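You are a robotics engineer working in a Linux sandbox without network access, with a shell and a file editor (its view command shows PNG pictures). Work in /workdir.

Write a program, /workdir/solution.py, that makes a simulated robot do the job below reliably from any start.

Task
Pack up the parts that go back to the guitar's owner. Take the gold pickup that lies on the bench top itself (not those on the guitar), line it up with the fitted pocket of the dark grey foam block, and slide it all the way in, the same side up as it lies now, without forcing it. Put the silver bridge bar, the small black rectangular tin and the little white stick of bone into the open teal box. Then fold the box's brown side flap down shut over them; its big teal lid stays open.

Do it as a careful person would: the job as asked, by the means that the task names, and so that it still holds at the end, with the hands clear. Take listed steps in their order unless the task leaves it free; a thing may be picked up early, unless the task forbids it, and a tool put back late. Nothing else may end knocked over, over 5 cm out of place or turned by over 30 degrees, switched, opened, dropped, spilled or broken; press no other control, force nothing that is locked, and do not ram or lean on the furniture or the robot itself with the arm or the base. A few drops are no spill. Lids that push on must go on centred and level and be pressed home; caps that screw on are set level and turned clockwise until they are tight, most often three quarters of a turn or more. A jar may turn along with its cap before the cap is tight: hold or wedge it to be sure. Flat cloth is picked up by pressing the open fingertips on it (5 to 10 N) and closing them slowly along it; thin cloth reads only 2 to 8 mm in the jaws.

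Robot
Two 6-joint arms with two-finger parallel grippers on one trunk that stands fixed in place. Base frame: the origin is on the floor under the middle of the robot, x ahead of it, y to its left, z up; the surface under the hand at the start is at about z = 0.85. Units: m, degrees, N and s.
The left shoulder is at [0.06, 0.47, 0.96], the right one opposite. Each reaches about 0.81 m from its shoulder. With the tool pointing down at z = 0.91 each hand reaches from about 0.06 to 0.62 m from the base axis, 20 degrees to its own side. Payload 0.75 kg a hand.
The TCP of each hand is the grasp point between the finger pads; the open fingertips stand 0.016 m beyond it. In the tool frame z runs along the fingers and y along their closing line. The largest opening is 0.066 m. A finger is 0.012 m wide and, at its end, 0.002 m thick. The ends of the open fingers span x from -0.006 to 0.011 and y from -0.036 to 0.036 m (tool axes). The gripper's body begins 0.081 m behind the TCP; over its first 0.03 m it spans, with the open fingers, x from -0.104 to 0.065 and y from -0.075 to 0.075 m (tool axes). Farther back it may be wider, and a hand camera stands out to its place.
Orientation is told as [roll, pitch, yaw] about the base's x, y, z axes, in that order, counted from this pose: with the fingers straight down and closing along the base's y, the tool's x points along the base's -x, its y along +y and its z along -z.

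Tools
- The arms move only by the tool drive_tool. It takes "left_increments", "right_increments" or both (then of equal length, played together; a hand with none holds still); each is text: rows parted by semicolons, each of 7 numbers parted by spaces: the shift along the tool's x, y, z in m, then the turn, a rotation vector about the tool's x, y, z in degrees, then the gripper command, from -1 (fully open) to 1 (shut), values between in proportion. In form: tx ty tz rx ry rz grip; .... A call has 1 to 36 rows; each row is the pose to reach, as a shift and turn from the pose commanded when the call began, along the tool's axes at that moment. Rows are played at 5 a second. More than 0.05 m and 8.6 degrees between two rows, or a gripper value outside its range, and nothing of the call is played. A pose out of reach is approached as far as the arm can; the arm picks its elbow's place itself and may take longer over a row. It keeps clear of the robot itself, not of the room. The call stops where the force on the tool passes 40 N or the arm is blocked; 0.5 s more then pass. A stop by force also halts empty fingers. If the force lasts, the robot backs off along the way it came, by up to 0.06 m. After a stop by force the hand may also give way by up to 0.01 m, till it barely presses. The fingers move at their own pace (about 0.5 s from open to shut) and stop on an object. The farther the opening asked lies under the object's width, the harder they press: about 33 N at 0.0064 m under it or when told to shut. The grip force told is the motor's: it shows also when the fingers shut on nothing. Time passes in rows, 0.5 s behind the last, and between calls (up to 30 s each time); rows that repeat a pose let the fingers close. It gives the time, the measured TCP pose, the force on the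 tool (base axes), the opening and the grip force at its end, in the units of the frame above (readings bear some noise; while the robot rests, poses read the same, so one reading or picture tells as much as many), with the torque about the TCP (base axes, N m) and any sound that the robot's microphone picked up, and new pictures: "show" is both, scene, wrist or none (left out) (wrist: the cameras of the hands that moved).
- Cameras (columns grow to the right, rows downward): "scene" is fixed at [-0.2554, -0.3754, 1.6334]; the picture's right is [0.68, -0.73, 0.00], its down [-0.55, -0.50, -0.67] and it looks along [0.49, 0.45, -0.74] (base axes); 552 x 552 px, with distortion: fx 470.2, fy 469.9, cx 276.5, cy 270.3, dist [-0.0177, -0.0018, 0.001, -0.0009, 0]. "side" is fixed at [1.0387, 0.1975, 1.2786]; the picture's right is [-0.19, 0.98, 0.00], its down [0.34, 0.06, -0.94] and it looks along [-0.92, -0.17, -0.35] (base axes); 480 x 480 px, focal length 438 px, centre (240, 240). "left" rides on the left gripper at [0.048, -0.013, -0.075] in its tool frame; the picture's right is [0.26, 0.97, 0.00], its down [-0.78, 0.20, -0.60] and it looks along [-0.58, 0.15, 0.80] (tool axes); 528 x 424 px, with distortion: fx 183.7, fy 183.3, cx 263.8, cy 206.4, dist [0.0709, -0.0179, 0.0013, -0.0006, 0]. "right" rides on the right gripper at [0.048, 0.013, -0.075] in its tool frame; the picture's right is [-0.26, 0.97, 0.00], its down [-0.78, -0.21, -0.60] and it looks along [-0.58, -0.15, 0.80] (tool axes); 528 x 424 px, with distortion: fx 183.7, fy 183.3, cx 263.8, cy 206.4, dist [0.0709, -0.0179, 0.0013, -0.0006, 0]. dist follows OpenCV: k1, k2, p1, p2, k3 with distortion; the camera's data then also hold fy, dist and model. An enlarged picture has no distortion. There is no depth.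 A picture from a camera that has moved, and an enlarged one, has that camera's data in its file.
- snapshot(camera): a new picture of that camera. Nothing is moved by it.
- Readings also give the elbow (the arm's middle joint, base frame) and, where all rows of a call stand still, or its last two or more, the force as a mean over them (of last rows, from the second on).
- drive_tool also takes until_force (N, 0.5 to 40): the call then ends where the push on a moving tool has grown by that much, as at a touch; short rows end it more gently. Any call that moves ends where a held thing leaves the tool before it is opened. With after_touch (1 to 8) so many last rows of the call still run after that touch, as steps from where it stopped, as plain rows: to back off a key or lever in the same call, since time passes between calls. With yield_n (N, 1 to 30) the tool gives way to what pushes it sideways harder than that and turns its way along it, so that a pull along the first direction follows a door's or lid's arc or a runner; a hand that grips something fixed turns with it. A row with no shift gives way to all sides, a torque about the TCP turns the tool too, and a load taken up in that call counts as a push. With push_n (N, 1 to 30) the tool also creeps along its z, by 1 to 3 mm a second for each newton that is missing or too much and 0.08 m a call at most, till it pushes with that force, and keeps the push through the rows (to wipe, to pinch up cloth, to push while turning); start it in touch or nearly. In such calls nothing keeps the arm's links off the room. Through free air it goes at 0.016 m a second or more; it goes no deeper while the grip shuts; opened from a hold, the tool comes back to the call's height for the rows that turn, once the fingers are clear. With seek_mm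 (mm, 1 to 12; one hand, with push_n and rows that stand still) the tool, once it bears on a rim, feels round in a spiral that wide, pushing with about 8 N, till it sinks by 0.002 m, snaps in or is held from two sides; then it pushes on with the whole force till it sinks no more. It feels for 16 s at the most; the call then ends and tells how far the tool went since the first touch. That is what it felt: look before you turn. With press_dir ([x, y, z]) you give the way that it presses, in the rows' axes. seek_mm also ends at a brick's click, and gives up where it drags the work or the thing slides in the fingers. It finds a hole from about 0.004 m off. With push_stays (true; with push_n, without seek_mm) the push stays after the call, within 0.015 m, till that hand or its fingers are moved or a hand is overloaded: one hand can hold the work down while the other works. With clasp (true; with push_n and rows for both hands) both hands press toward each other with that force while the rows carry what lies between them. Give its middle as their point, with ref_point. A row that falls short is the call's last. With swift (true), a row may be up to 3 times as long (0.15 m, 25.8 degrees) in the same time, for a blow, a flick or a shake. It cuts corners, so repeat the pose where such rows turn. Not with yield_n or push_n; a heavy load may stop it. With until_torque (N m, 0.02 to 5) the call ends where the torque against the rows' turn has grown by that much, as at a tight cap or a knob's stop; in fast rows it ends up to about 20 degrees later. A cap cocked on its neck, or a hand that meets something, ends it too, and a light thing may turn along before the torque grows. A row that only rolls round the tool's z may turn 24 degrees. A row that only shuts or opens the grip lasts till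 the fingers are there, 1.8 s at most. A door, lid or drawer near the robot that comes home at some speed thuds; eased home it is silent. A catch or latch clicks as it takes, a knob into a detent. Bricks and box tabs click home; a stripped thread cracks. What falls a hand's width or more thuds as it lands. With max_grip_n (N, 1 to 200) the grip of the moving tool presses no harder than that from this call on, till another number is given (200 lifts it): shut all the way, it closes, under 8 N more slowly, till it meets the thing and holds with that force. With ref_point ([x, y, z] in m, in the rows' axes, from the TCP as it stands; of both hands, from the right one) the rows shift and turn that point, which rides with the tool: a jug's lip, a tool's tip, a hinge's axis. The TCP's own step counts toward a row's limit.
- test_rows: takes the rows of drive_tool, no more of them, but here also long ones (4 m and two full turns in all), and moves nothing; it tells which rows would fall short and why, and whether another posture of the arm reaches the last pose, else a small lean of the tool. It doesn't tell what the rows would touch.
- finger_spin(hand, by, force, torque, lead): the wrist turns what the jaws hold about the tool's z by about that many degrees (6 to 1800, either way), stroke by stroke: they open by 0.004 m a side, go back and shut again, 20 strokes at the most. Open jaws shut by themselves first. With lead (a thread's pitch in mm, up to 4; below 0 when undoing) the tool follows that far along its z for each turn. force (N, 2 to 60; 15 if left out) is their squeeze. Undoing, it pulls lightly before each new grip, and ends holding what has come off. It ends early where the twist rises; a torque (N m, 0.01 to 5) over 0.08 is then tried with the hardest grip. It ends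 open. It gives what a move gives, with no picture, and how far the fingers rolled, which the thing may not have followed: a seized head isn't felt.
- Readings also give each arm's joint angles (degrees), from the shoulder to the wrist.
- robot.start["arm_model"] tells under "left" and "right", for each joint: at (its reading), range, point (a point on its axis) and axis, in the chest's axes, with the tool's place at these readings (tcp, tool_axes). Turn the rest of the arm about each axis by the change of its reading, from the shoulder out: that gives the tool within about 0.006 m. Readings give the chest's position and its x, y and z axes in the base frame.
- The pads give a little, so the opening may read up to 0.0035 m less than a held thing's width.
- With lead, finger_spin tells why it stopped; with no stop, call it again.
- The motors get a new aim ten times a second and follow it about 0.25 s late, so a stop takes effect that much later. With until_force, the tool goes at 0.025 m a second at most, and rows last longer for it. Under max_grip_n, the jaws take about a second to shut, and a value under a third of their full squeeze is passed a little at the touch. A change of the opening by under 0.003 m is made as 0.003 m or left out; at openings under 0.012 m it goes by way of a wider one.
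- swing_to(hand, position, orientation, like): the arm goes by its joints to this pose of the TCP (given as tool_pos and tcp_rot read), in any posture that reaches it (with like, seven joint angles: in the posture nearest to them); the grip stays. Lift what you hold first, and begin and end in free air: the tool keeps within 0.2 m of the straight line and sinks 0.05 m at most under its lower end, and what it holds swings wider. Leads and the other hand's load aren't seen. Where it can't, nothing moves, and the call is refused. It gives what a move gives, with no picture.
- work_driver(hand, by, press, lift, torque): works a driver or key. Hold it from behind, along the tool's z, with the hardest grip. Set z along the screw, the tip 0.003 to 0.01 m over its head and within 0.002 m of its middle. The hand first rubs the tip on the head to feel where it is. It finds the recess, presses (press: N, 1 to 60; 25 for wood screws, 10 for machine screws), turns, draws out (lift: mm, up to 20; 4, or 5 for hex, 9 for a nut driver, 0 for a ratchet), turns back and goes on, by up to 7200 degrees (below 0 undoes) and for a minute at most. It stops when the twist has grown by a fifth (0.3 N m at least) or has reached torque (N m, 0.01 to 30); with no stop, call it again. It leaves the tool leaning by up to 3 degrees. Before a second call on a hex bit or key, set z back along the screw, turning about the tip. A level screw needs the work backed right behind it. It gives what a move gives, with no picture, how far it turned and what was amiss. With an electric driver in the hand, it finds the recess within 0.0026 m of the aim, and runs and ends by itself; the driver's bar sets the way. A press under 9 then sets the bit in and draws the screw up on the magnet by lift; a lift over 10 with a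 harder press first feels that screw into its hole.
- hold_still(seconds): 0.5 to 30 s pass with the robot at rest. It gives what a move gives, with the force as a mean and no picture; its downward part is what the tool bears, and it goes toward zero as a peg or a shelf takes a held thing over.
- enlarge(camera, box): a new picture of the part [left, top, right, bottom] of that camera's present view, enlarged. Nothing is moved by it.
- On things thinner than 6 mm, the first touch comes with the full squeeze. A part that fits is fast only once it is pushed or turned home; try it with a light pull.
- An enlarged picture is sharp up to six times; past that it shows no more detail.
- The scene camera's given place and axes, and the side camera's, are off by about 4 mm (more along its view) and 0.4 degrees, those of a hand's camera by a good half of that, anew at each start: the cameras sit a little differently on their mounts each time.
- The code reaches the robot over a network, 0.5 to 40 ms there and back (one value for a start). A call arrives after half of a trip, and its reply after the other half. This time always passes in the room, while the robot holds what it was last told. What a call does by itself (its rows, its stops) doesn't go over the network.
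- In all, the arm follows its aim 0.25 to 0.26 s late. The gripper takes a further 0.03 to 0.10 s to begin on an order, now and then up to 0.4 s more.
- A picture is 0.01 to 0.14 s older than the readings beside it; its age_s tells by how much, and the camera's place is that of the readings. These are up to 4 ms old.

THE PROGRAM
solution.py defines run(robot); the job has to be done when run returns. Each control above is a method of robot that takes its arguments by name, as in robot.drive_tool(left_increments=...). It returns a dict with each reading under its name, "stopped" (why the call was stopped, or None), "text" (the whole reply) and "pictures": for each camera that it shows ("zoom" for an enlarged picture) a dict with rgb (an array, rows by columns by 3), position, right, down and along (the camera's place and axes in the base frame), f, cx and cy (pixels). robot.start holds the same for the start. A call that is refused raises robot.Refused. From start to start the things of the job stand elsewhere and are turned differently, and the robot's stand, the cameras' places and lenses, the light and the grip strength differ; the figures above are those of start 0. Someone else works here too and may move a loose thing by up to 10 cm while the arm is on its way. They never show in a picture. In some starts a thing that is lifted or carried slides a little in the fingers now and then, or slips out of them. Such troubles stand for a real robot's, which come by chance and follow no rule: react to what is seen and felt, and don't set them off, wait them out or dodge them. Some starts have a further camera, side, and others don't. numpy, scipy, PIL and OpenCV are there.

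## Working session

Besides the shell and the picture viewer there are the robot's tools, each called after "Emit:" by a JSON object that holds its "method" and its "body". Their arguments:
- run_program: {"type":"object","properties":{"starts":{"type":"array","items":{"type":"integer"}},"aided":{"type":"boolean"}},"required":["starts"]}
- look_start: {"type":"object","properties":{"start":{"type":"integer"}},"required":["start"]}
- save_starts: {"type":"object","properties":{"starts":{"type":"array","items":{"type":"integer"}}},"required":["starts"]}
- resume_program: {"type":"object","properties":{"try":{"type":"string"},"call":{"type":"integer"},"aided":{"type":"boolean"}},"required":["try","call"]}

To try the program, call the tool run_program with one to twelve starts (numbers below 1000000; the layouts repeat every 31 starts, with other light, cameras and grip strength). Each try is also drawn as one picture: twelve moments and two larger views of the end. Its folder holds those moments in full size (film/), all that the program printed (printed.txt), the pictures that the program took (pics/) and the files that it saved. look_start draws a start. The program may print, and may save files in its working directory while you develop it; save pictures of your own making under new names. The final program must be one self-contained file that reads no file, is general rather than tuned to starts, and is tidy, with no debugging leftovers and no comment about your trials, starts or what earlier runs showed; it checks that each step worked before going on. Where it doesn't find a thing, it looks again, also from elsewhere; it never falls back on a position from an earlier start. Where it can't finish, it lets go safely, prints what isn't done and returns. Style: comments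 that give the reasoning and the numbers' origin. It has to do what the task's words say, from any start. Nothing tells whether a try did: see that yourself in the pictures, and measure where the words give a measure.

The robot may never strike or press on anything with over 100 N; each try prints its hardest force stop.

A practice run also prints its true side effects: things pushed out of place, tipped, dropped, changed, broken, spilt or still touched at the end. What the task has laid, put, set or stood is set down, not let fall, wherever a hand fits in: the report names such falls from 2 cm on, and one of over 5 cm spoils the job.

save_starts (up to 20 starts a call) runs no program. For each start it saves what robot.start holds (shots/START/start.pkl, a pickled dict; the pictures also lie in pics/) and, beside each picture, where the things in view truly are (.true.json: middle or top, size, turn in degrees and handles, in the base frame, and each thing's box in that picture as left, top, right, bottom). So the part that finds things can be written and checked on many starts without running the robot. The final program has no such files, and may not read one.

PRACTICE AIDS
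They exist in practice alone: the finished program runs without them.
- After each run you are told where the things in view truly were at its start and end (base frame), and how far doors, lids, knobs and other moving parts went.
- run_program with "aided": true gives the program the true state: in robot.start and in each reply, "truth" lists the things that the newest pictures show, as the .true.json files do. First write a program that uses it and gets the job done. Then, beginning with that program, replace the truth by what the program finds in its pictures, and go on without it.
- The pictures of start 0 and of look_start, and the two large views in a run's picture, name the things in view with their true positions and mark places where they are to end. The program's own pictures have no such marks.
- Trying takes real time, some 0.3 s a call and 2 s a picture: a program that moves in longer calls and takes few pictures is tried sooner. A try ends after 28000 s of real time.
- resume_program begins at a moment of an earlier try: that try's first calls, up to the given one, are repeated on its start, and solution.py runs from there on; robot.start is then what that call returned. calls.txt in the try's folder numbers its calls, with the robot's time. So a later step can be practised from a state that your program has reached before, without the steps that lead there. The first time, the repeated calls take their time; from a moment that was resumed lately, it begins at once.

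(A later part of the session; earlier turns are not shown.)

View /workdir/tmp/a.png

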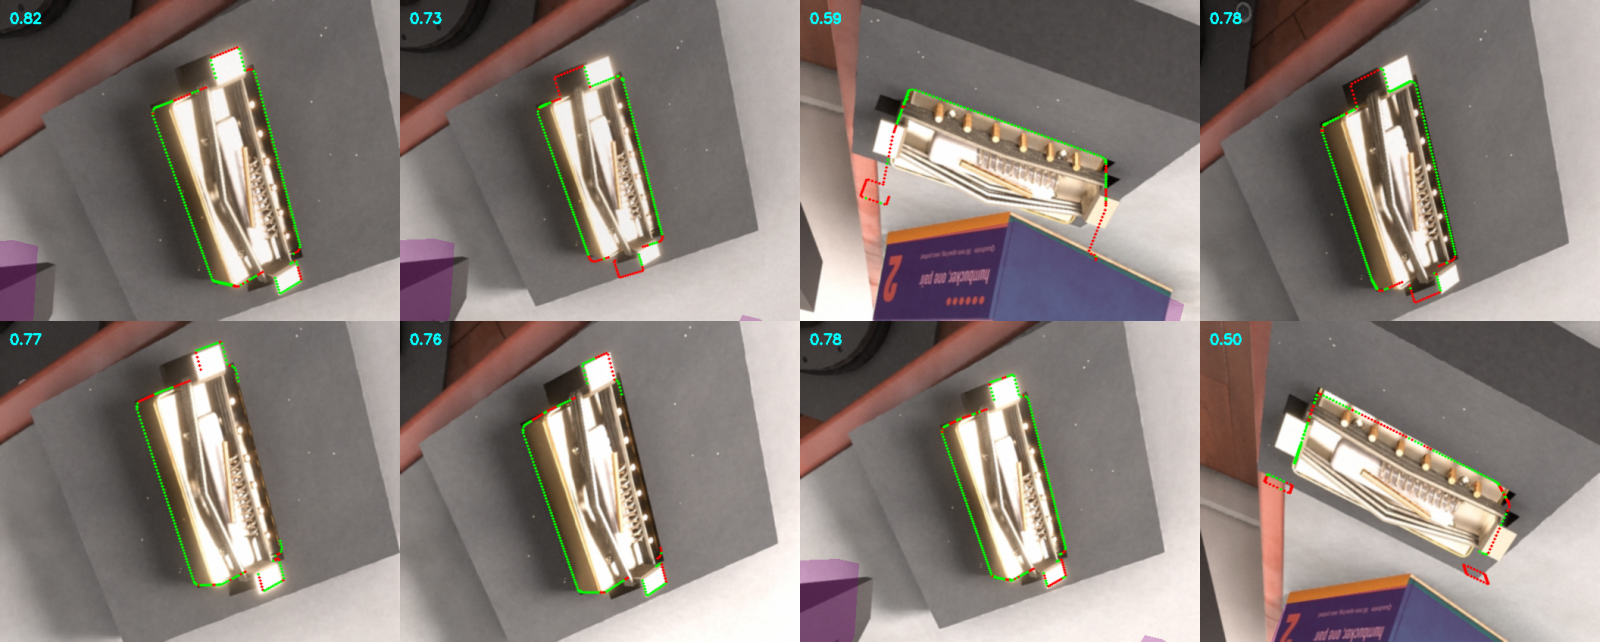

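```bash
cd /workdir && wc -l src/*.py && cat src/a_head.py src/b_arm.py
```

```text
   68 src/a_head.py
  196 src/b_arm.py
  256 src/c_view.py
  153 src/d_things.py
  228 src/e_hand.py
  178 src/f_plan.py
  185 src/g_eyes.py
  379 src/h_job.py
 1643 total
import numpy as np
import cv2
from scipy.optimize import least_squares
from scipy.spatial.transform import Rotation

TABLE = 0.85  # height of the bench top
MM = 0.001
DEG = np.pi / 180
WIDE_OPEN = 0.066


class Trouble(Exception):
    """A step did not work out; the text says why."""


# ----------------------------------------------------------------------------
# Poses are 4 x 4 matrices. Every helper also takes whole stacks of them.
# ----------------------------------------------------------------------------

def shift(x=0.0, y=0.0, z=0.0):
    x, y, z = np.broadcast_arrays(x, y, z)
    pose = np.tile(np.eye(4), x.shape + (1, 1))
    pose[..., 0, 3], pose[..., 1, 3], pose[..., 2, 3] = x, y, z
    return pose


def turn(axis, angle):
    i, j = {"x": (1, 2), "y": (2, 0), "z": (0, 1)}[axis]
    pose = np.tile(np.eye(4), np.shape(angle) + (1, 1))
    pose[..., i, i] = pose[..., j, j] = np.cos(angle)
    pose[..., j, i], pose[..., i, j] = np.sin(angle), -np.sin(angle)
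    return pose


def flat(x, y, yaw, z=TABLE):
    """Pose of a thing that lies level."""
    return shift(x, y, z) @ turn("z", yaw)


def nudge(step):
    """Pose from three shifts and a rotation vector."""
    pose = shift(*step[:3])
    pose[:3, :3] = Rotation.from_rotvec(step[3:]).as_matrix()
    return pose


def as_step(pose):
    """The reverse of nudge."""
    return np.concatenate([pose[..., :3, 3], Rotation.from_matrix(pose[..., :3, :3]).as_rotvec()], -1)


def carry(pose, points):
    return points @ np.swapaxes(pose[..., :3, :3], -1, -2) + pose[..., None, :3, 3]


def yaw_of(pose):
    return np.arctan2(pose[..., 1, 0], pose[..., 0, 0])


def grid(*axes):
    """Every combination of the given values, as one flat array per axis."""
    return [a.ravel() for a in np.meshgrid(*axes, indexing="ij")]


inverse = np.linalg.inv
CORNERS = np.transpose(grid(*[(-1, 1)] * 3))  # of a cube
DOWN = turn("y", np.pi)  # the tool at roll, pitch, yaw = 0
TIP = shift(3 * MM, 0, 16 * MM)  # the middle between the fingertips, in the tool frame


# ----------------------------------------------------------------------------
# The arm
# ----------------------------------------------------------------------------

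class Arm:
    """One arm in joint angles: waist, shoulder, elbow, forearm roll, wrist, spin.

    The motors read some degrees beside the true angles. That offset is found
    with the hand camera (calibrate); every pose outside this class is a true one.
    """

    # The told ranges less a margin; elbow and wrist stay clear of straight,
    # where the robot could flip into another posture.
    LOW = np.array([-150, -65, 14, -80, 14, -163]) * DEG
    HIGH = np.array([150, 76, 150, 80, 117, 163]) * DEG
    # Friction holds a joint about this far behind its command, whichever way it goes.
    BAND = np.array([0.12, 0.95, 0.4, 0.1, 0.15, 0.1]) * DEG
    # Usual size of the six joint offsets and of the shoulder's and elbow's sag.
    OFFSET_SPREAD = np.array([0.8, 1.1, 1.4, 2.5, 2.5, 3, 0.7, 0.8]) * DEG

    def __init__(self, robot, side):
        self.robot, self.side = robot, side
        model = robot.start["arm_model"][side]
        shoulder, elbow, wrist = np.array(model["point"])[[1, 3, 5]]
        self.shoulder = shoulder + robot.start["chest position"]
        self.links = [np.linalg.norm(d) for d in
                      (elbow - shoulder, wrist - elbow, model["tcp"] - wrist)]
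        self.offset = np.zeros(8)
        self.opening = WIDE_OPEN
        self.note(robot.start)
        self.command = self.motors.copy()
        # A motor rests droop + band * slack short of its command; slack is the way it went last.
        self.slack = np.zeros(6)
        self.lags = np.c_[np.zeros(6), self.BAND]  # droop and band, for each joint
        self.lag_covariance = np.array([np.diag([0.5 * DEG, band / 4]) ** 2 for band in self.BAND])
        self.studies = {}  # for each thing looked at to calibrate: where it was thought to be, and the looks

    def frames(self, q):
        """Poses of the forearm (at the elbow) and of the tool."""
        q = np.moveaxis(q, -1, 0)
        forearm = (shift(*self.shoulder) @ turn("z", q[0]) @ turn("y", q[1])
                   @ shift(z=self.links[0]) @ turn("y", q[2]))
        return forearm, (forearm @ shift(z=self.links[1]) @ turn("z", q[3])
                         @ turn("y", q[4]) @ turn("z", q[5]) @ shift(z=self.links[2]))

    def pose_at(self, q):
        return self.frames(q)[1]

    def joints_for(self, pose):
        """Closed-form inverse kinematics; too far a pose gives a straight elbow."""
        a, b, c = self.links
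        x, y, z = np.moveaxis(pose[..., :3, 3] - c * pose[..., :3, 2] - self.shoulder, -1, 0)
        waist = np.arctan2(y, x)
        elbow = np.arccos(np.clip((x * x + y * y + z * z - a * a - b * b) / (2 * a * b), -1, 1))
        lean = np.arctan2(np.hypot(x, y), z) - np.arctan2(b * np.sin(elbow), a + b * np.cos(elbow))
        m = turn("y", -lean - elbow) @ turn("z", -waist) @ pose
        return np.stack([waist, lean, elbow, np.arctan2(m[..., 1, 2], m[..., 0, 2]),
                         np.arccos(np.clip(m[..., 2, 2], -1, 1)),
                         np.arctan2(m[..., 2, 1], -m[..., 2, 0])], -1)

    def error(self, q, offset=None):
        """True angles less motor angles. Sag grows with the link's lever."""
        offset = self.offset if offset is None else offset
        fore = np.sin(q[..., 1] + q[..., 2])
        error = np.zeros_like(q) + offset[:6]
        error[..., 1] += offset[6] * (np.sin(q[..., 1]) + fore - 1.3)
        error[..., 2] += offset[7] * (fore - 0.9)
        return error

    def spare(self, q):
        """How far the joint nearest to a limit is from it; below 0 is out of reach."""
        motors = q - self.error(q)
        return np.minimum(motors - self.LOW, self.HIGH - motors).min(-1)

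    @property
    def q(self):
        return self.motors + self.error(self.motors)

    @property
    def pose(self):
        return self.pose_at(self.q)

    def note(self, reply):
        self.read = shift(*reply[self.side + "_tool_pos"])
        self.read[:3, :3] = Rotation.from_euler(
            "xyz", reply[self.side + "_tcp_rot"], degrees=True).as_matrix() @ DOWN[:3, :3]
        self.motors = self.joints_for(self.read)
        self.width = reply[self.side + "_width"]

    def play(self, commands):
        """One drive_tool call through the given motor angles."""
        back = inverse(self.pose_at(self.command))
        steps = as_step(back @ self.pose_at(np.array(commands)))
        grip = np.clip(1 - 2 * self.opening / WIDE_OPEN, -1, 1)
        rows = "; ".join(" ".join(f"{v:.5f}" for v in (*s[:3], *s[3:] / DEG, grip)) for s in steps)
        try:
            reply = self.robot.drive_tool(**{self.side + "_increments": rows})
        except self.robot.Refused as refusal:
            raise Trouble(f"a move of the {self.side} arm was refused ({refusal})")
        self.note(reply)
        self.command = commands[-1]
        if reply["stopped"]:
            self.command, self.slack = self.motors, np.zeros(6)
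            raise Trouble(f"the {self.side} arm was stopped ({reply['stopped']})")

    def set_opening(self, opening):
        self.opening = opening
        self.play([self.command] * 2)

    def subdivide(self, path, stride):
        """Even steps along a path of joint angles: stride metres or 7 degrees at most."""
        fine = np.vstack([path[0], *(np.linspace(a, b, 20)[1:] for a, b in zip(path, path[1:]))])
        poses = self.pose_at(fine)
        moved, turned = np.linalg.norm(as_step(inverse(poses[:-1]) @ poses[1:]).reshape(-1, 2, 3), axis=2).T
        length = np.r_[0, np.cumsum(np.maximum(moved / stride, turned / (7 * DEG)) + 1e-9)]
        marks = np.linspace(0, length[-1], int(length[-1]) + 2)
        return np.stack([np.interp(marks, length, joint) for joint in fine.T], 1)

    def follow(self, path, stride=0.025, free=True):
        """Go through the true joint angles of path, stride metres a row.

        What is left over after a free move is made up for from then on. A move into
        contact teaches nothing: the soft arm just presses, with 1 to 4 N for each
        millimetre that it is held back.
        """
        aims = self.subdivide(np.vstack([self.q, path]), stride)
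        ease = np.array([[0.6], [0.9], [1]])  # so that the joints do not coast past the end
        aims = np.vstack([aims[1:-1], aims[-2] + ease * (aims[-1] - aims[-2])])
        aims -= self.error(aims - self.error(aims))
        for part in np.array_split(aims, -(-len(aims) // 22)):  # 22 rows turn under 180 degrees
            before, commands = self.motors, []
            for last, aim in zip([before, *part], part):
                self.slack = np.clip(self.slack + (aim - last) / (0.03 * DEG), -1, 1)
                commands.append(aim + self.lags[:, 0] + self.lags[:, 1] * self.slack)
            self.play(commands)
            if free:
                self.learn(aim - self.motors, np.abs(self.motors - before)[:3].max())

    def learn(self, left_over, travelled):
        """One Kalman step for each joint. The band is steady; the droop drifts with the posture."""
        way = np.c_[np.ones(6), self.slack]
        self.lag_covariance[:, 0, 0] += (0.1 * DEG + 0.007 * travelled) ** 2
        gain = (self.lag_covariance @ way[..., None])[..., 0]
        gain /= ((gain * way).sum(1, keepdims=True) + (0.1 * DEG) ** 2)
        self.lags += gain * np.clip(left_over, -1.5 * DEG, 1.5 * DEG)[:, None]
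        self.lag_covariance -= gain[..., None] * (way[:, None] @ self.lag_covariance)

    def miss(self, q):
        """From the fingertips to where they would be at q."""
        return (self.pose_at(q) @ TIP - self.pose @ TIP)[:3, 3]

    def settle(self, q, within=MM):
        for _ in range(4):
            if np.linalg.norm(self.miss(q)) < within:
                break
            self.follow([q], 0.005)

    def touch_down(self, q):
        """Go on to q, where something may be met; returns how far above q the tool stays.

        Friction can hold the tool some millimetres short just as a touch does, so a
        miss of that size is pushed once more, by 4 mm at the most.
        """
        self.follow([q], 0.005, free=False)
        above = -self.miss(q)[2]
        if 1.2 * MM < above < 12 * MM:
            self.follow([q + (q - self.q) * min(1, 4 * MM / above)], 0.005, free=False)
        return -self.miss(q)[2]

    def calibrate(self):
        """Find the offsets with which all looks at a thing show it lying level in one place.

        A look holds the motor angles, the thing's pose in the tool frame and its
        covariance. No look can tell the waist's offset, so each thing is tied loosely to
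        where it was thought to be. Returns the offsets, and of the thing that was
        studied last its pose and its looks' worst miss in standard deviations.
        """
        anchors, groups = zip(*self.studies.values())
        motors, seen, covariance = (np.array(part) for part in zip(*(look for looks in groups for look in looks)))
        group = np.repeat(range(len(groups)), [len(looks) for looks in groups])
        whiten = inverse(np.linalg.cholesky(covariance))

        def poses(offset):
            return self.pose_at(motors + self.error(motors, offset)) @ seen

        def misses(v):
            places = v[8:].reshape(-1, 3)
            steps = whiten @ as_step(inverse(poses(v[:8])) @ flat(*places.T)[group])[..., None]
            strays = np.arctan((places[:, :2] - anchors) / (8 * MM)) / np.sqrt(len(groups))
            return np.r_[strays.ravel(), v[:8] / self.OFFSET_SPREAD, steps.ravel()]

        rough = poses(self.offset)[np.searchsorted(group, range(len(groups)))]
        fit = least_squares(misses, np.r_[self.offset, np.c_[rough[:, :2, 3], yaw_of(rough)].ravel()], x_scale=0.01)
        return fit.x[:8], flat(*fit.x[-3:]), np.abs(fit.fun[-6 * len(groups[-1]):]).max()
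```

```bash
cd /workdir && cat src/c_view.py src/d_things.py
```

```text
# ----------------------------------------------------------------------------
# Pictures, and fitting the edges of a known shape to them
# ----------------------------------------------------------------------------

def camera_pose(picture):
    pose = shift(*picture["position"])
    axes = np.array([picture["right"], picture["down"], picture["along"]], float).T
    pose[:3, :3] = Rotation.from_matrix(axes).as_matrix()
    return pose


class View:
    """An enlarged picture, which is a plain pinhole one, with its camera's pose."""

    def __init__(self, picture, pose):
        self.image = cv2.GaussianBlur(picture["rgb"].astype(np.float32), (0, 0), 0.8)
        self.size = np.array(self.image.shape[1::-1])
        self.focal, self.centre = picture["f"], np.array([picture["cx"], picture["cy"]])
        self.pose = pose
        self.free = np.ones(self.image.shape[:2], np.uint8)  # 0 where something is in the way

    def pixels(self, points):
        local = (points - self.pose[:3, 3]) @ self.pose[:3, :3]
        return local[..., :2] / np.maximum(local[..., 2:], MM) * self.focal + self.centre

    def scale(self, point):
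        """Pixels per metre at that point."""
        return self.focal / max((point - self.pose[:3, 3]) @ self.pose[:3, 2], 0.02)

    def bench_x(self):
        """For each pixel, the x at which its ray meets the bench top."""
        u, v = np.meshgrid(*((np.arange(n) - c) / self.focal for n, c in zip(self.size, self.centre)))
        x, _, z = np.tensordot(self.pose[:3, :3], [u, v, np.ones_like(u)], 1)
        return self.pose[0, 3] + x * (TABLE - self.pose[2, 3]) / np.minimum(z, -1e-6)

    def hide(self, points):
        """Mark the points' convex hull as in the way, as far as it lies 10 mm or more before the lens."""
        depth = (points - self.pose[:3, 3]) @ self.pose[:3, 2] - 10 * MM
        front, back = grid(np.flatnonzero(depth > 0), np.flatnonzero(depth <= 0))
        share = depth[front] / (depth[front] - depth[back])
        points = np.vstack([points[depth > 0], points[front] + share[:, None] * (points[back] - points[front])])
        if len(points):
            cv2.fillConvexPoly(self.free, cv2.convexHull(self.pixels(points).astype(np.int32)), 0)

    def shows(self, pixels):
        return (look_up(self.free, pixels) > 0) & (np.abs(pixels - self.size / 2) < self.size / 2 - 3).all(-1)


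class Camera:
    def __init__(self, robot, name):
        self.robot, self.name = robot, name
        picture = robot.start["pictures"][name]
        self.plain = View(picture, camera_pose(picture))

    def zoom(self, points):
        """An enlarged picture that just holds the points, as far as they are in sight."""
        size = self.plain.size
        pixels = np.clip(self.plain.pixels(points), 0, size)
        low, high = pixels.min(0), pixels.max(0)
        extent = size * np.clip(((high - low) / size).max(), 1 / 6, 0.9)  # sharp up to six times
        corner = np.clip((low + high - extent) / 2, 0, size - extent)
        reply = self.robot.enlarge(camera=self.name, box=[int(v) for v in (*corner, *corner + extent)])
        return View(reply["pictures"]["zoom"], self.plain.pose)


def look_up(image, pixels):
    column, row = np.moveaxis((pixels + 0.5).astype(np.int32), -1, 0)
    return image[np.clip(row, 0, image.shape[0] - 1), np.clip(column, 0, image.shape[1] - 1)]


# A paint says how the logarithms of red, green and blue rise on stepping onto a face,
# in either of two ways. Steps of logarithms do not change with exposure or colour
# cast. The weights make a clear edge come to about 1.
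BRIGHTER, REDDER, GREENER = np.array([(1, 1, 1), (5, 0, -5), (-4, 4, 0)])
PAINTS = np.array([(1.3 * BRIGHTER, -1.3 * BRIGHTER),
                   (-0.6 * BRIGHTER, 0.3 * BRIGHTER),  # the floor behind it may be darker still
                   (2 * BRIGHTER, 2 * BRIGHTER),
                   (REDDER, BRIGHTER),  # the card's inside may be lit to white
                   (REDDER, GREENER),  # gold is greener than the bench's wooden edge
                   (GREENER, GREENER),
                   (-0.6 * BRIGHTER, -GREENER),  # black is no darker than teal, but less green
                   (0.5 * BRIGHTER, -0.5 * BRIGHTER)], np.float32)  # a mirror may be either
ANY, DARK, LIGHT, BROWN, GOLD, TEAL, BLACK, SILVER = range(8)


class Shape:
    """A thing as painted flat faces (given in mm), sampled along their edges.

    An edge counts only where another paint or the background lies beyond it, which
    keeps the many inner edges of the small parts out. Blanks only hide other faces.
    """

    def __init__(self, faces, blanks=(), spacing=1.2):
        self.tolerance = 0.4 * spacing * MM
        samples, triangles = [], []
        for index, (corners, paint) in enumerate([*faces, *blanks]):
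            corners = np.array(corners, float)
            triangles += [(*corners[0], *b, *c, index, paint) for b, c in zip(corners[1:], corners[2:])]
            for a, b in zip(corners, np.roll(corners, -1, 0)) if index < len(faces) else ():
                length = np.linalg.norm(b - a)
                along, inward = (b - a) / length, corners.mean(0) - a
                inward -= along * (inward @ along)
                samples += [(*point, *along, *inward / np.linalg.norm(inward), index, paint)
                            for point in np.linspace(a, b, 2 * round(length / spacing) + 1)[1::2]]
        samples, triangles = np.array(samples), np.array(triangles)
        self.points, self.along, self.inward = samples[:, :3] * MM, samples[:, 3:6], samples[:, 6:9]
        self.face, self.paint = samples[:, 9:].T.astype(int)
        self.triangles = triangles[:, :9].reshape(-1, 3, 3) * MM
        self.owners = np.vstack([triangles[:, 9:], [-1, -1]])  # face and paint; last: background

    def first_hit(self, eye, points):
        """Face and paint that each ray from eye meets first (Moeller-Trumbore)."""
        a, b, c = np.moveaxis(self.triangles, 1, 0)
        rays, across = points - eye, np.cross(eye - a, b - a)
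        det = rays @ np.cross(c - a, b - a).T + 1e-30
        u, v = rays @ np.cross(c - a, eye - a).T / det, rays @ across.T / det
        far = ((c - a) * across).sum(-1) / det
        far = np.where((u >= 0) & (v >= 0) & (u + v <= 1) & (far > 0), far, np.inf)
        return self.owners[np.c_[far, np.full(len(far), 1e9)].argmin(1)].T

    def edges(self, view, pose):
        """The edge points that count in this view, their paints, and the way onto their face."""
        eye = (inverse(pose) @ view.pose)[:3, 3]
        across = np.cross(self.along, self.points - eye)
        across /= np.linalg.norm(across, axis=1, keepdims=True) + 1e-12
        across *= np.where((across * self.inward).sum(1, keepdims=True) < 0, -1, 1)
        own = self.first_hit(eye, self.points + 0.5 * MM * self.inward)[0] == self.face
        counts = own & (self.first_hit(eye, self.points - self.tolerance * across)[1] != self.paint)
        return self.points[counts], self.paint[counts], self.along[counts], across[counts]


def find_edges(view, shape, pose, reach):
    """Search across each edge of the shape, reach metres each way, for the picture's edge.

    Gives the shape's points, the edge normals and edge pixels, and how clear each edge is.
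    """
    edges = shape.edges(view, pose)
    shown = view.shows(view.pixels(carry(pose, edges[0])))
    points, paint, along, across = (part[shown] for part in edges)
    if not len(points):
        return points, np.zeros((0, 2)), np.zeros((0, 2)), np.zeros(0)
    at, along, across = (view.pixels(carry(pose, points + 0.1 * MM * d)) for d in (0, along, across))
    along = (along - at) / (np.linalg.norm(along - at, axis=1, keepdims=True) + 1e-9)
    normal = along[:, ::-1] * [1, -1]
    normal *= np.where(((across - at) * normal).sum(1, keepdims=True) < 0, -1, 1)
    span = int(np.clip(np.ceil(reach * view.scale(pose[:3, 3])), 2, 60))
    wide = max(4, span // 2)  # half pixels; a far search looks for broad steps, not for print
    steps = np.arange(-2 * span - wide, 2 * span + wide + 1) / 2
    line = at[:, None] + normal[:, None] * steps[:, None]
    profile = np.mean([cv2.remap(view.image, (line + side * along[:, None]).astype(np.float32), None,
                                 cv2.INTER_LINEAR, borderMode=cv2.BORDER_REPLICATE)
                       for side in (-2, 0, 2)], 0)

    def step(values, half):
        return np.roll(values, -half, 1)[:, wide:-wide] - np.roll(values, half, 1)[:, wide:-wide]

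    slope = np.sqrt((step(profile, 1) ** 2).mean(-1))  # grey levels a pixel
    levels = np.log(profile + 10) @ PAINTS[paint].swapaxes(1, 2)
    rise = np.minimum(step(levels, 4), step(levels, wide)).max(-1)
    clear = np.minimum(slope, 25) * np.where(np.isin(paint, (ANY, SILVER))[:, None], 1, np.clip(rise / 0.3, 0, 1))
    # Silver's spots are far clearer than its outline and must not draw it inward.
    clear[paint == SILVER] = np.minimum(clear[paint == SILVER], 6) * np.exp(-0.3 * steps[wide:-wide] / span)
    # Gold has inner edges close to its outline: take the first change of hue from outside.
    hue = profile[..., :1] - profile[..., 1:]
    change = np.minimum(np.maximum.accumulate(np.abs(hue - hue[:, :1]).max(-1), 1), 30)
    slope[paint == GOLD] = clear[paint == GOLD] = 1.5 * step(change, 1)[paint == GOLD]
    steps, rows = steps[wide:-wide], np.arange(len(points))
    best = (clear * np.exp(-(steps / span) ** 2)).argmax(1).clip(1, len(steps) - 2)
    weight = np.clip((clear[rows, best] - 1.5) / 3, 0, 1)
    for _ in range(4):  # the leaning toward near edges has shifted the peak: climb back
        best = (best - 1 + np.argmax([slope[rows, best + k] for k in (-1, 0, 1)], 0)).clip(1, len(steps) - 2)
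    left, peak, right = (slope[rows, best + k] for k in (-1, 0, 1))
    between = np.clip(0.25 * (right - left) / (np.abs(2 * peak - left - right) + 1e-6), -0.25, 0.25)
    return points, normal, at + normal * (steps[best] + between)[:, None], weight


class Sighting:
    """A shape fitted to a view, starting from a guess that is trusted to within doubt.

    doubt: standard deviations of three shifts and three turns in the shape's own axes.
    Leaves pose, its covariance, and support: the share of edge points that were found.
    """

    def __init__(self, view, shape, guess, doubt, reach, least=0.2):
        self.view, self.shape, self.guess, self.pose = view, shape, guess, guess
        prior = np.diag(1 / np.square(doubt))
        for span in np.geomspace(reach, 0.6 * MM, 7):
            points, normal, found, weight = find_edges(view, shape, self.pose, span)
            scale = view.scale(self.pose[:3, 3])
            noise = max(0.5, 0.2 * span * scale)
            for _ in range(4):  # Gauss-Newton steps with Cauchy weights
                to_camera = inverse(view.pose) @ self.pose
                x, y, z = carry(to_camera, points).T
                miss = ((found - view.pixels(carry(self.pose, points))) * normal).sum(1)
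                pull = np.c_[normal, -(normal[:, 0] * x + normal[:, 1] * y) / z]
                pull = pull * (view.focal / z)[:, None] @ to_camera[:3, :3]
                jacobian = np.c_[pull, np.cross(points, pull)]
                # Neighbouring points share their errors: about five count as one.
                weighted = jacobian.T * weight / (noise ** 2 + miss ** 2) / 5
                self.covariance = inverse(weighted @ jacobian + prior)
                self.pose = self.pose @ nudge(self.covariance @ (
                    weighted @ miss - prior @ as_step(inverse(guess) @ self.pose)))
        self.points = points
        self.found = (np.abs(miss) < max(1.0, shape.tolerance * scale)) & (weight > 0.3)
        self.support = self.found.sum() / max(len(points), least * len(shape.points))


def best_of(sightings):
    return max(sightings, key=lambda sighting: sighting.support)


def likely_poses(view, shape, cells, yaws, grain, count):
    """Try the shape lying level on every cell at every yaw; return the best few poses and scores.

    Each edge is probed a grain inside and a grain outside for the step of its paint.
    """
    cells = cells[view.shows(view.pixels(cells))]
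    if not len(cells):
        return []
    blur = 0.3 * grain * view.scale(cells.mean(0))
    smooth = np.log(cv2.GaussianBlur(view.image, (0, 0), blur) + 10)
    levels = (smooth @ PAINTS.swapaxes(1, 2)[:, None]).transpose(3, 1, 2, 0)
    # The silver bar is best told by its dark spots: contrast in every direction at once.
    spots = cv2.cornerMinEigenVal(smooth.mean(-1), int(3 * blur) * 2 + 1)
    levels[..., SILVER] += np.minimum(12 * blur * np.sqrt(np.abs(spots)), 1)
    levels = levels.reshape(2, -1)
    projection = (np.array([[view.focal, 0, view.centre[0]], [0, view.focal, view.centre[1]], [0, 0, 1]])
                  @ view.pose[:3, :3].T).T
    scores = np.zeros((len(cells), len(yaws)))
    patches = (cells[:, :2] // 0.12) @ [100, 1]  # within a patch the same edges show
    for patch in np.unique(patches):
        near = patches == patch
        origins = ((cells[near] - view.pose[:3, 3]) @ projection).T.astype(np.float32)[..., None]
        for k, yaw in enumerate(yaws):
            edges = shape.edges(view, shift(*cells[near].mean(0)) @ turn("z", yaw))
            points, paint, _, across = (part[::len(part) // 40 + 1] for part in edges)
            rise, shown = 0, True
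            for side in (1, -1):
                probes = carry(turn("z", yaw), points + side * grain * across) @ projection
                u, v, w = origins + probes.T.astype(np.float32)[:, None]
                u, v = (u / w + 0.5).astype(np.int32), (v / w + 0.5).astype(np.int32)
                index = v * view.size[0] + u
                shown &= (u >= 0) & (u < view.size[0]) & (v >= 0) & (v < view.size[1])
                shown &= view.free.take(index, mode="clip") > 0
                rise += side * levels.take(index * len(PAINTS) + paint, axis=1, mode="clip")
            rise = rise.max(0).clip(-0.5, 1)
            scores[near, k] = (rise * shown).sum(1) / np.maximum(shown.sum(1), 0.7 * len(points))
    poses = []
    for _ in range(count):
        cell, k = np.unravel_index(scores.argmax(), scores.shape)
        poses.append((shift(*cells[cell]) @ turn("z", yaws[k]), scores[cell, k]))
        scores[np.ix_(np.linalg.norm(cells - cells[cell], axis=1) < 4 * grain,
                      np.cos(yaws - yaws[k]) > 0.9)] = -1
    return poses


# ----------------------------------------------------------------------------
# The things, in mm, measured in enlarged pictures. Each has its origin on the
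# bench under its middle, x along its length.
# ----------------------------------------------------------------------------

def rectangle(length, width, z, x=0.0, corner=0.0):
    """Level outline, with its corners cut off by corner."""
    a, b, c = length / 2, width / 2, corner
    half = np.array([(a, c - b), (a, b - c), (a - c, b), (c - a, b)] if c else [(a, -b), (a, b)])
    return np.array([(x + u, v, z) for u, v in (*half, *-half)])


def walls(foot, top, paint):
    return [([foot[i - 1], foot[i], top[i], top[i - 1]], paint) for i in range(len(top))]


def block(top, paint):
    """The faces of a solid that reaches from the outline top down to the bench."""
    return [(top, paint)] + walls(np.multiply(top, (1, 1, 0)), top, paint)


def in_metres(frame):
    return np.c_[frame[:, :3], frame[:, 3] * (MM, MM, MM, 1)]


def slab(x, y, z, frame=np.eye(4)):
    """An obstacle that spans these ranges of the frame: its pose and its half sizes."""
    spans = np.array([x, y, z]) * MM
    return in_metres(frame) @ shift(*spans.mean(1)), np.ptp(spans, axis=1) / 2


class Thing:
    """grain: the step of a search for it. half_turn: it looks the same turned by 180 degrees.
    tipped: its shapes when it lies on a side.
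    """

    def __init__(self, name, shape, size, grain, zone, solids=None, half_turn=True, tipped=()):
        self.name, self.zone, self.grain = name, np.array(zone), grain * MM
        self.shape, self.upright, self.tipped = shape, shape, tipped
        self.upright_size = np.array(size) * MM
        length, width, height = size
        self.small = height < 15
        self.distance = (60 + 0.8 * length) * MM  # from the hand, for a close look
        self.solids = solids or [slab((-length / 2, length / 2), (-width / 2, width / 2), (0, height))]
        period = np.pi if half_turn else 2 * np.pi
        self.yaws = np.linspace(0, period, int(period * length / 2.5 / grain), endpoint=False)
        self.pose = None  # not found yet, or in a hand
        self.seen_by = None  # the hand whose camera gave the pose
        self.handled = False  # once it has been in a hand it may lie any way up
        self.fallen = False

    @property
    def size(self):
        return self.upright_size[[0, 2, 1]] if self.shape in self.tipped else self.upright_size

    def shapes(self):
        return [self.upright, *self.tipped] if self.handled and self.tipped else [self.shape]

    def marks(self):
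        """Two points on its top that a camera should have in sight."""
        return carry(self.pose, self.size * [(-0.3, 0, 1), (0.3, 0, 1)])

    def outline(self, border=0.0):
        """Points that frame the thing for a picture."""
        return np.vstack([carry(self.pose, self.shape.points[::4]) + border * np.array(d)
                          for d in ((1, 0, 0), (-1, 0, 0), (0, 1, 0), (0, -1, 0))])


# The box's flap hinges on its -x wall and its lid on its +y wall.
BOX_RIM, BOX_FLOOR = 56.5, 3.0
FLAP_HINGE = shift(-64.7, 0, 57)
FLAP = np.array([(-1.5, -63, 0.8), (61.7, -54.3, 0.8), (61.7, 51.9, 0.8), (-1.5, 62.5, 0.8)])
FLAP_OPEN = 126 * DEG
LID = shift(0, 66.9, 58) @ turn("z", -90 * DEG) @ turn("y", -118.2 * DEG)


def box_shape(flap_angle):
    rim = rectangle(130.2, 133.4, BOX_RIM)
    flap = carry(FLAP_HINGE @ turn("y", -flap_angle) @ shift(z=np.array([0, -0.3])), FLAP)
    lid = carry(LID, rectangle(138.7, 130, 1.9, x=66.35))
    tuck = carry(LID, np.array([(135.7, -62, 0), (135.7, 62, 0), (135.7, 62, -18), (135.7, -62, -18)]))
    lining = [(63.8, -65, BOX_FLOOR), (63.8, 65, BOX_FLOOR), (63.8, 65, 56.8), (63.8, -65, 56.8)]
    stripe = [(-65.1, -66.9, 0), (65.1, -66.9, 0), (65.1, -66.9, 7.1), (-65.1, -66.9, 7.1)]
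    return Shape([*walls(rim * (1, 1, 0), rim, TEAL), (flap[0], TEAL), (flap[1], BROWN), (lid, TEAL),
                  (lining, BROWN), (stripe, BROWN)], [(rim * (1, 1, 0), TEAL), (tuck, TEAL)], spacing=3)


def box_solids(flap_angle):
    sides = [slab((-65, 65), (s * 64, s * 67), (0, 57)) for s in (1, -1)]
    sides += [slab((s * 62, s * 65), (-67, 67), (0, 57)) for s in (1, -1)]
    return [*sides, slab((0, 136), (-65, 65), (-1, 2), LID), slab((133, 136), (-62, 62), (-19, 0), LID),
            slab((0, 62), (-62, 62), (-1, 1), FLAP_HINGE @ turn("y", -flap_angle))]


# The foam's origin is under the middle of its pocket.
FOAM_TOP, POCKET_FLOOR, POCKET = 24.6, 4.0, (71.6, 38.6)
FOAM_OUTLINE = [(-55.88, 59.49), (48.04, 65.89), (53.85, -58.8), (-45.62, -58.43)]
PICKUP_BODY = (70.0, 37.2, 17.4)


def foam_shape():
    pocket = [(rectangle(*POCKET, FOAM_TOP + 0.02), ANY), (rectangle(86.6, 13.9, FOAM_TOP + 0.01), ANY)]
    return Shape(block([(x, y, FOAM_TOP) for x, y in FOAM_OUTLINE], DARK) + pocket, spacing=1.8)


def pickup_shape():
    """It lies face down: two feet and the coiled cable stand up from its back."""
    top, cable = rectangle(70, 37.56, 17.4, corner=1.5), rectangle(72, 24, 25, corner=8)
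    faces = [(top, GOLD), *walls(rectangle(69.8, 36.5, 0.5, corner=1.5), top, GOLD),
             *((rectangle(8.9, 12.2, 28.8, x), GOLD) for x in (-38, 38))]
    return Shape(faces, [(cable, GOLD), *walls(rectangle(68, 24, 17.4, corner=8), cable, GOLD)])


def bridge_shape():
    """A low bar with round ends and a post hole in each; its saddles stand inside the outline."""
    holes = [(rectangle(4.4, 4.4, 10.05, x, corner=1.3), BLACK) for x in (-37.2, 37.2)]
    return Shape(block(rectangle(83, 12, 10, corner=3.5), SILVER) + holes, spacing=1.6)


def tipped_bridge_shape(side):
    """On its flank, with its six saddles sticking out toward that side."""
    saddles = [(rectangle(7.9, 3.8, 9, x) + (0, 5.1 * side, 0), SILVER) for x in np.linspace(-25.5, 25.5, 6)]
    return Shape(block(rectangle(82.5, 10.2, 11.5) - (0, 1.9 * side, 0), SILVER) + saddles, spacing=1.6)


def tin_shape():
    """Its lid overhangs a little."""
    top = rectangle(44.4, 31, 10)
    return Shape([(top, BLACK), *walls(rectangle(43.4, 29.6, 0), top, BLACK)], spacing=1.8)


def flap_shape(angle):
    """The flap's three free edges, in the frame of its hinge. Over the shady inside, its back looks light."""
    back, hinge = LIGHT if angle < 60 * DEG else TEAL, rectangle(20, 130, 0.8, x=-11.5)
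    return Shape([(FLAP, back), (FLAP - (0, 0, 0.3), BROWN)], [(hinge, back), (hinge - (0, 0, 0.3), BROWN)], 2)


def make_things(edge):
    """A zone holds the ranges of x and y in which a thing is looked for first."""
    free = (edge - 0.01, edge + 0.29)  # from the bench's edge up to the guitar and its mat
    right = (free, (-0.5, -0.02))
    return (Thing("box", box_shape(FLAP_OPEN), (130, 134, BOX_RIM), 7, (free, (-0.25, 0.15)),
                  box_solids(FLAP_OPEN), half_turn=False),
            Thing("foam block", foam_shape(), (108, 126, FOAM_TOP), 5, (free, (-0.03, 0.37)),
                  [slab((-55, 53), (-59, 65), (0, FOAM_TOP))], half_turn=False),
            Thing("pickup", pickup_shape(), (85, 37.2, 29), 4, (free, (0.15, 0.55))),
            Thing("bridge", bridge_shape(), (84, 12, 14), 3, right,
                  tipped=[tipped_bridge_shape(side) for side in (1, -1)]),
            Thing("tin", tin_shape(), (44, 30, 10), 3, right),
            Thing("bone", Shape(block(rectangle(43, 5, 8), LIGHT), spacing=1.5), (43, 5, 8), 2, right,
                  tipped=[Shape(block(rectangle(43, 7.7, 5), LIGHT), spacing=1.8)]))
```

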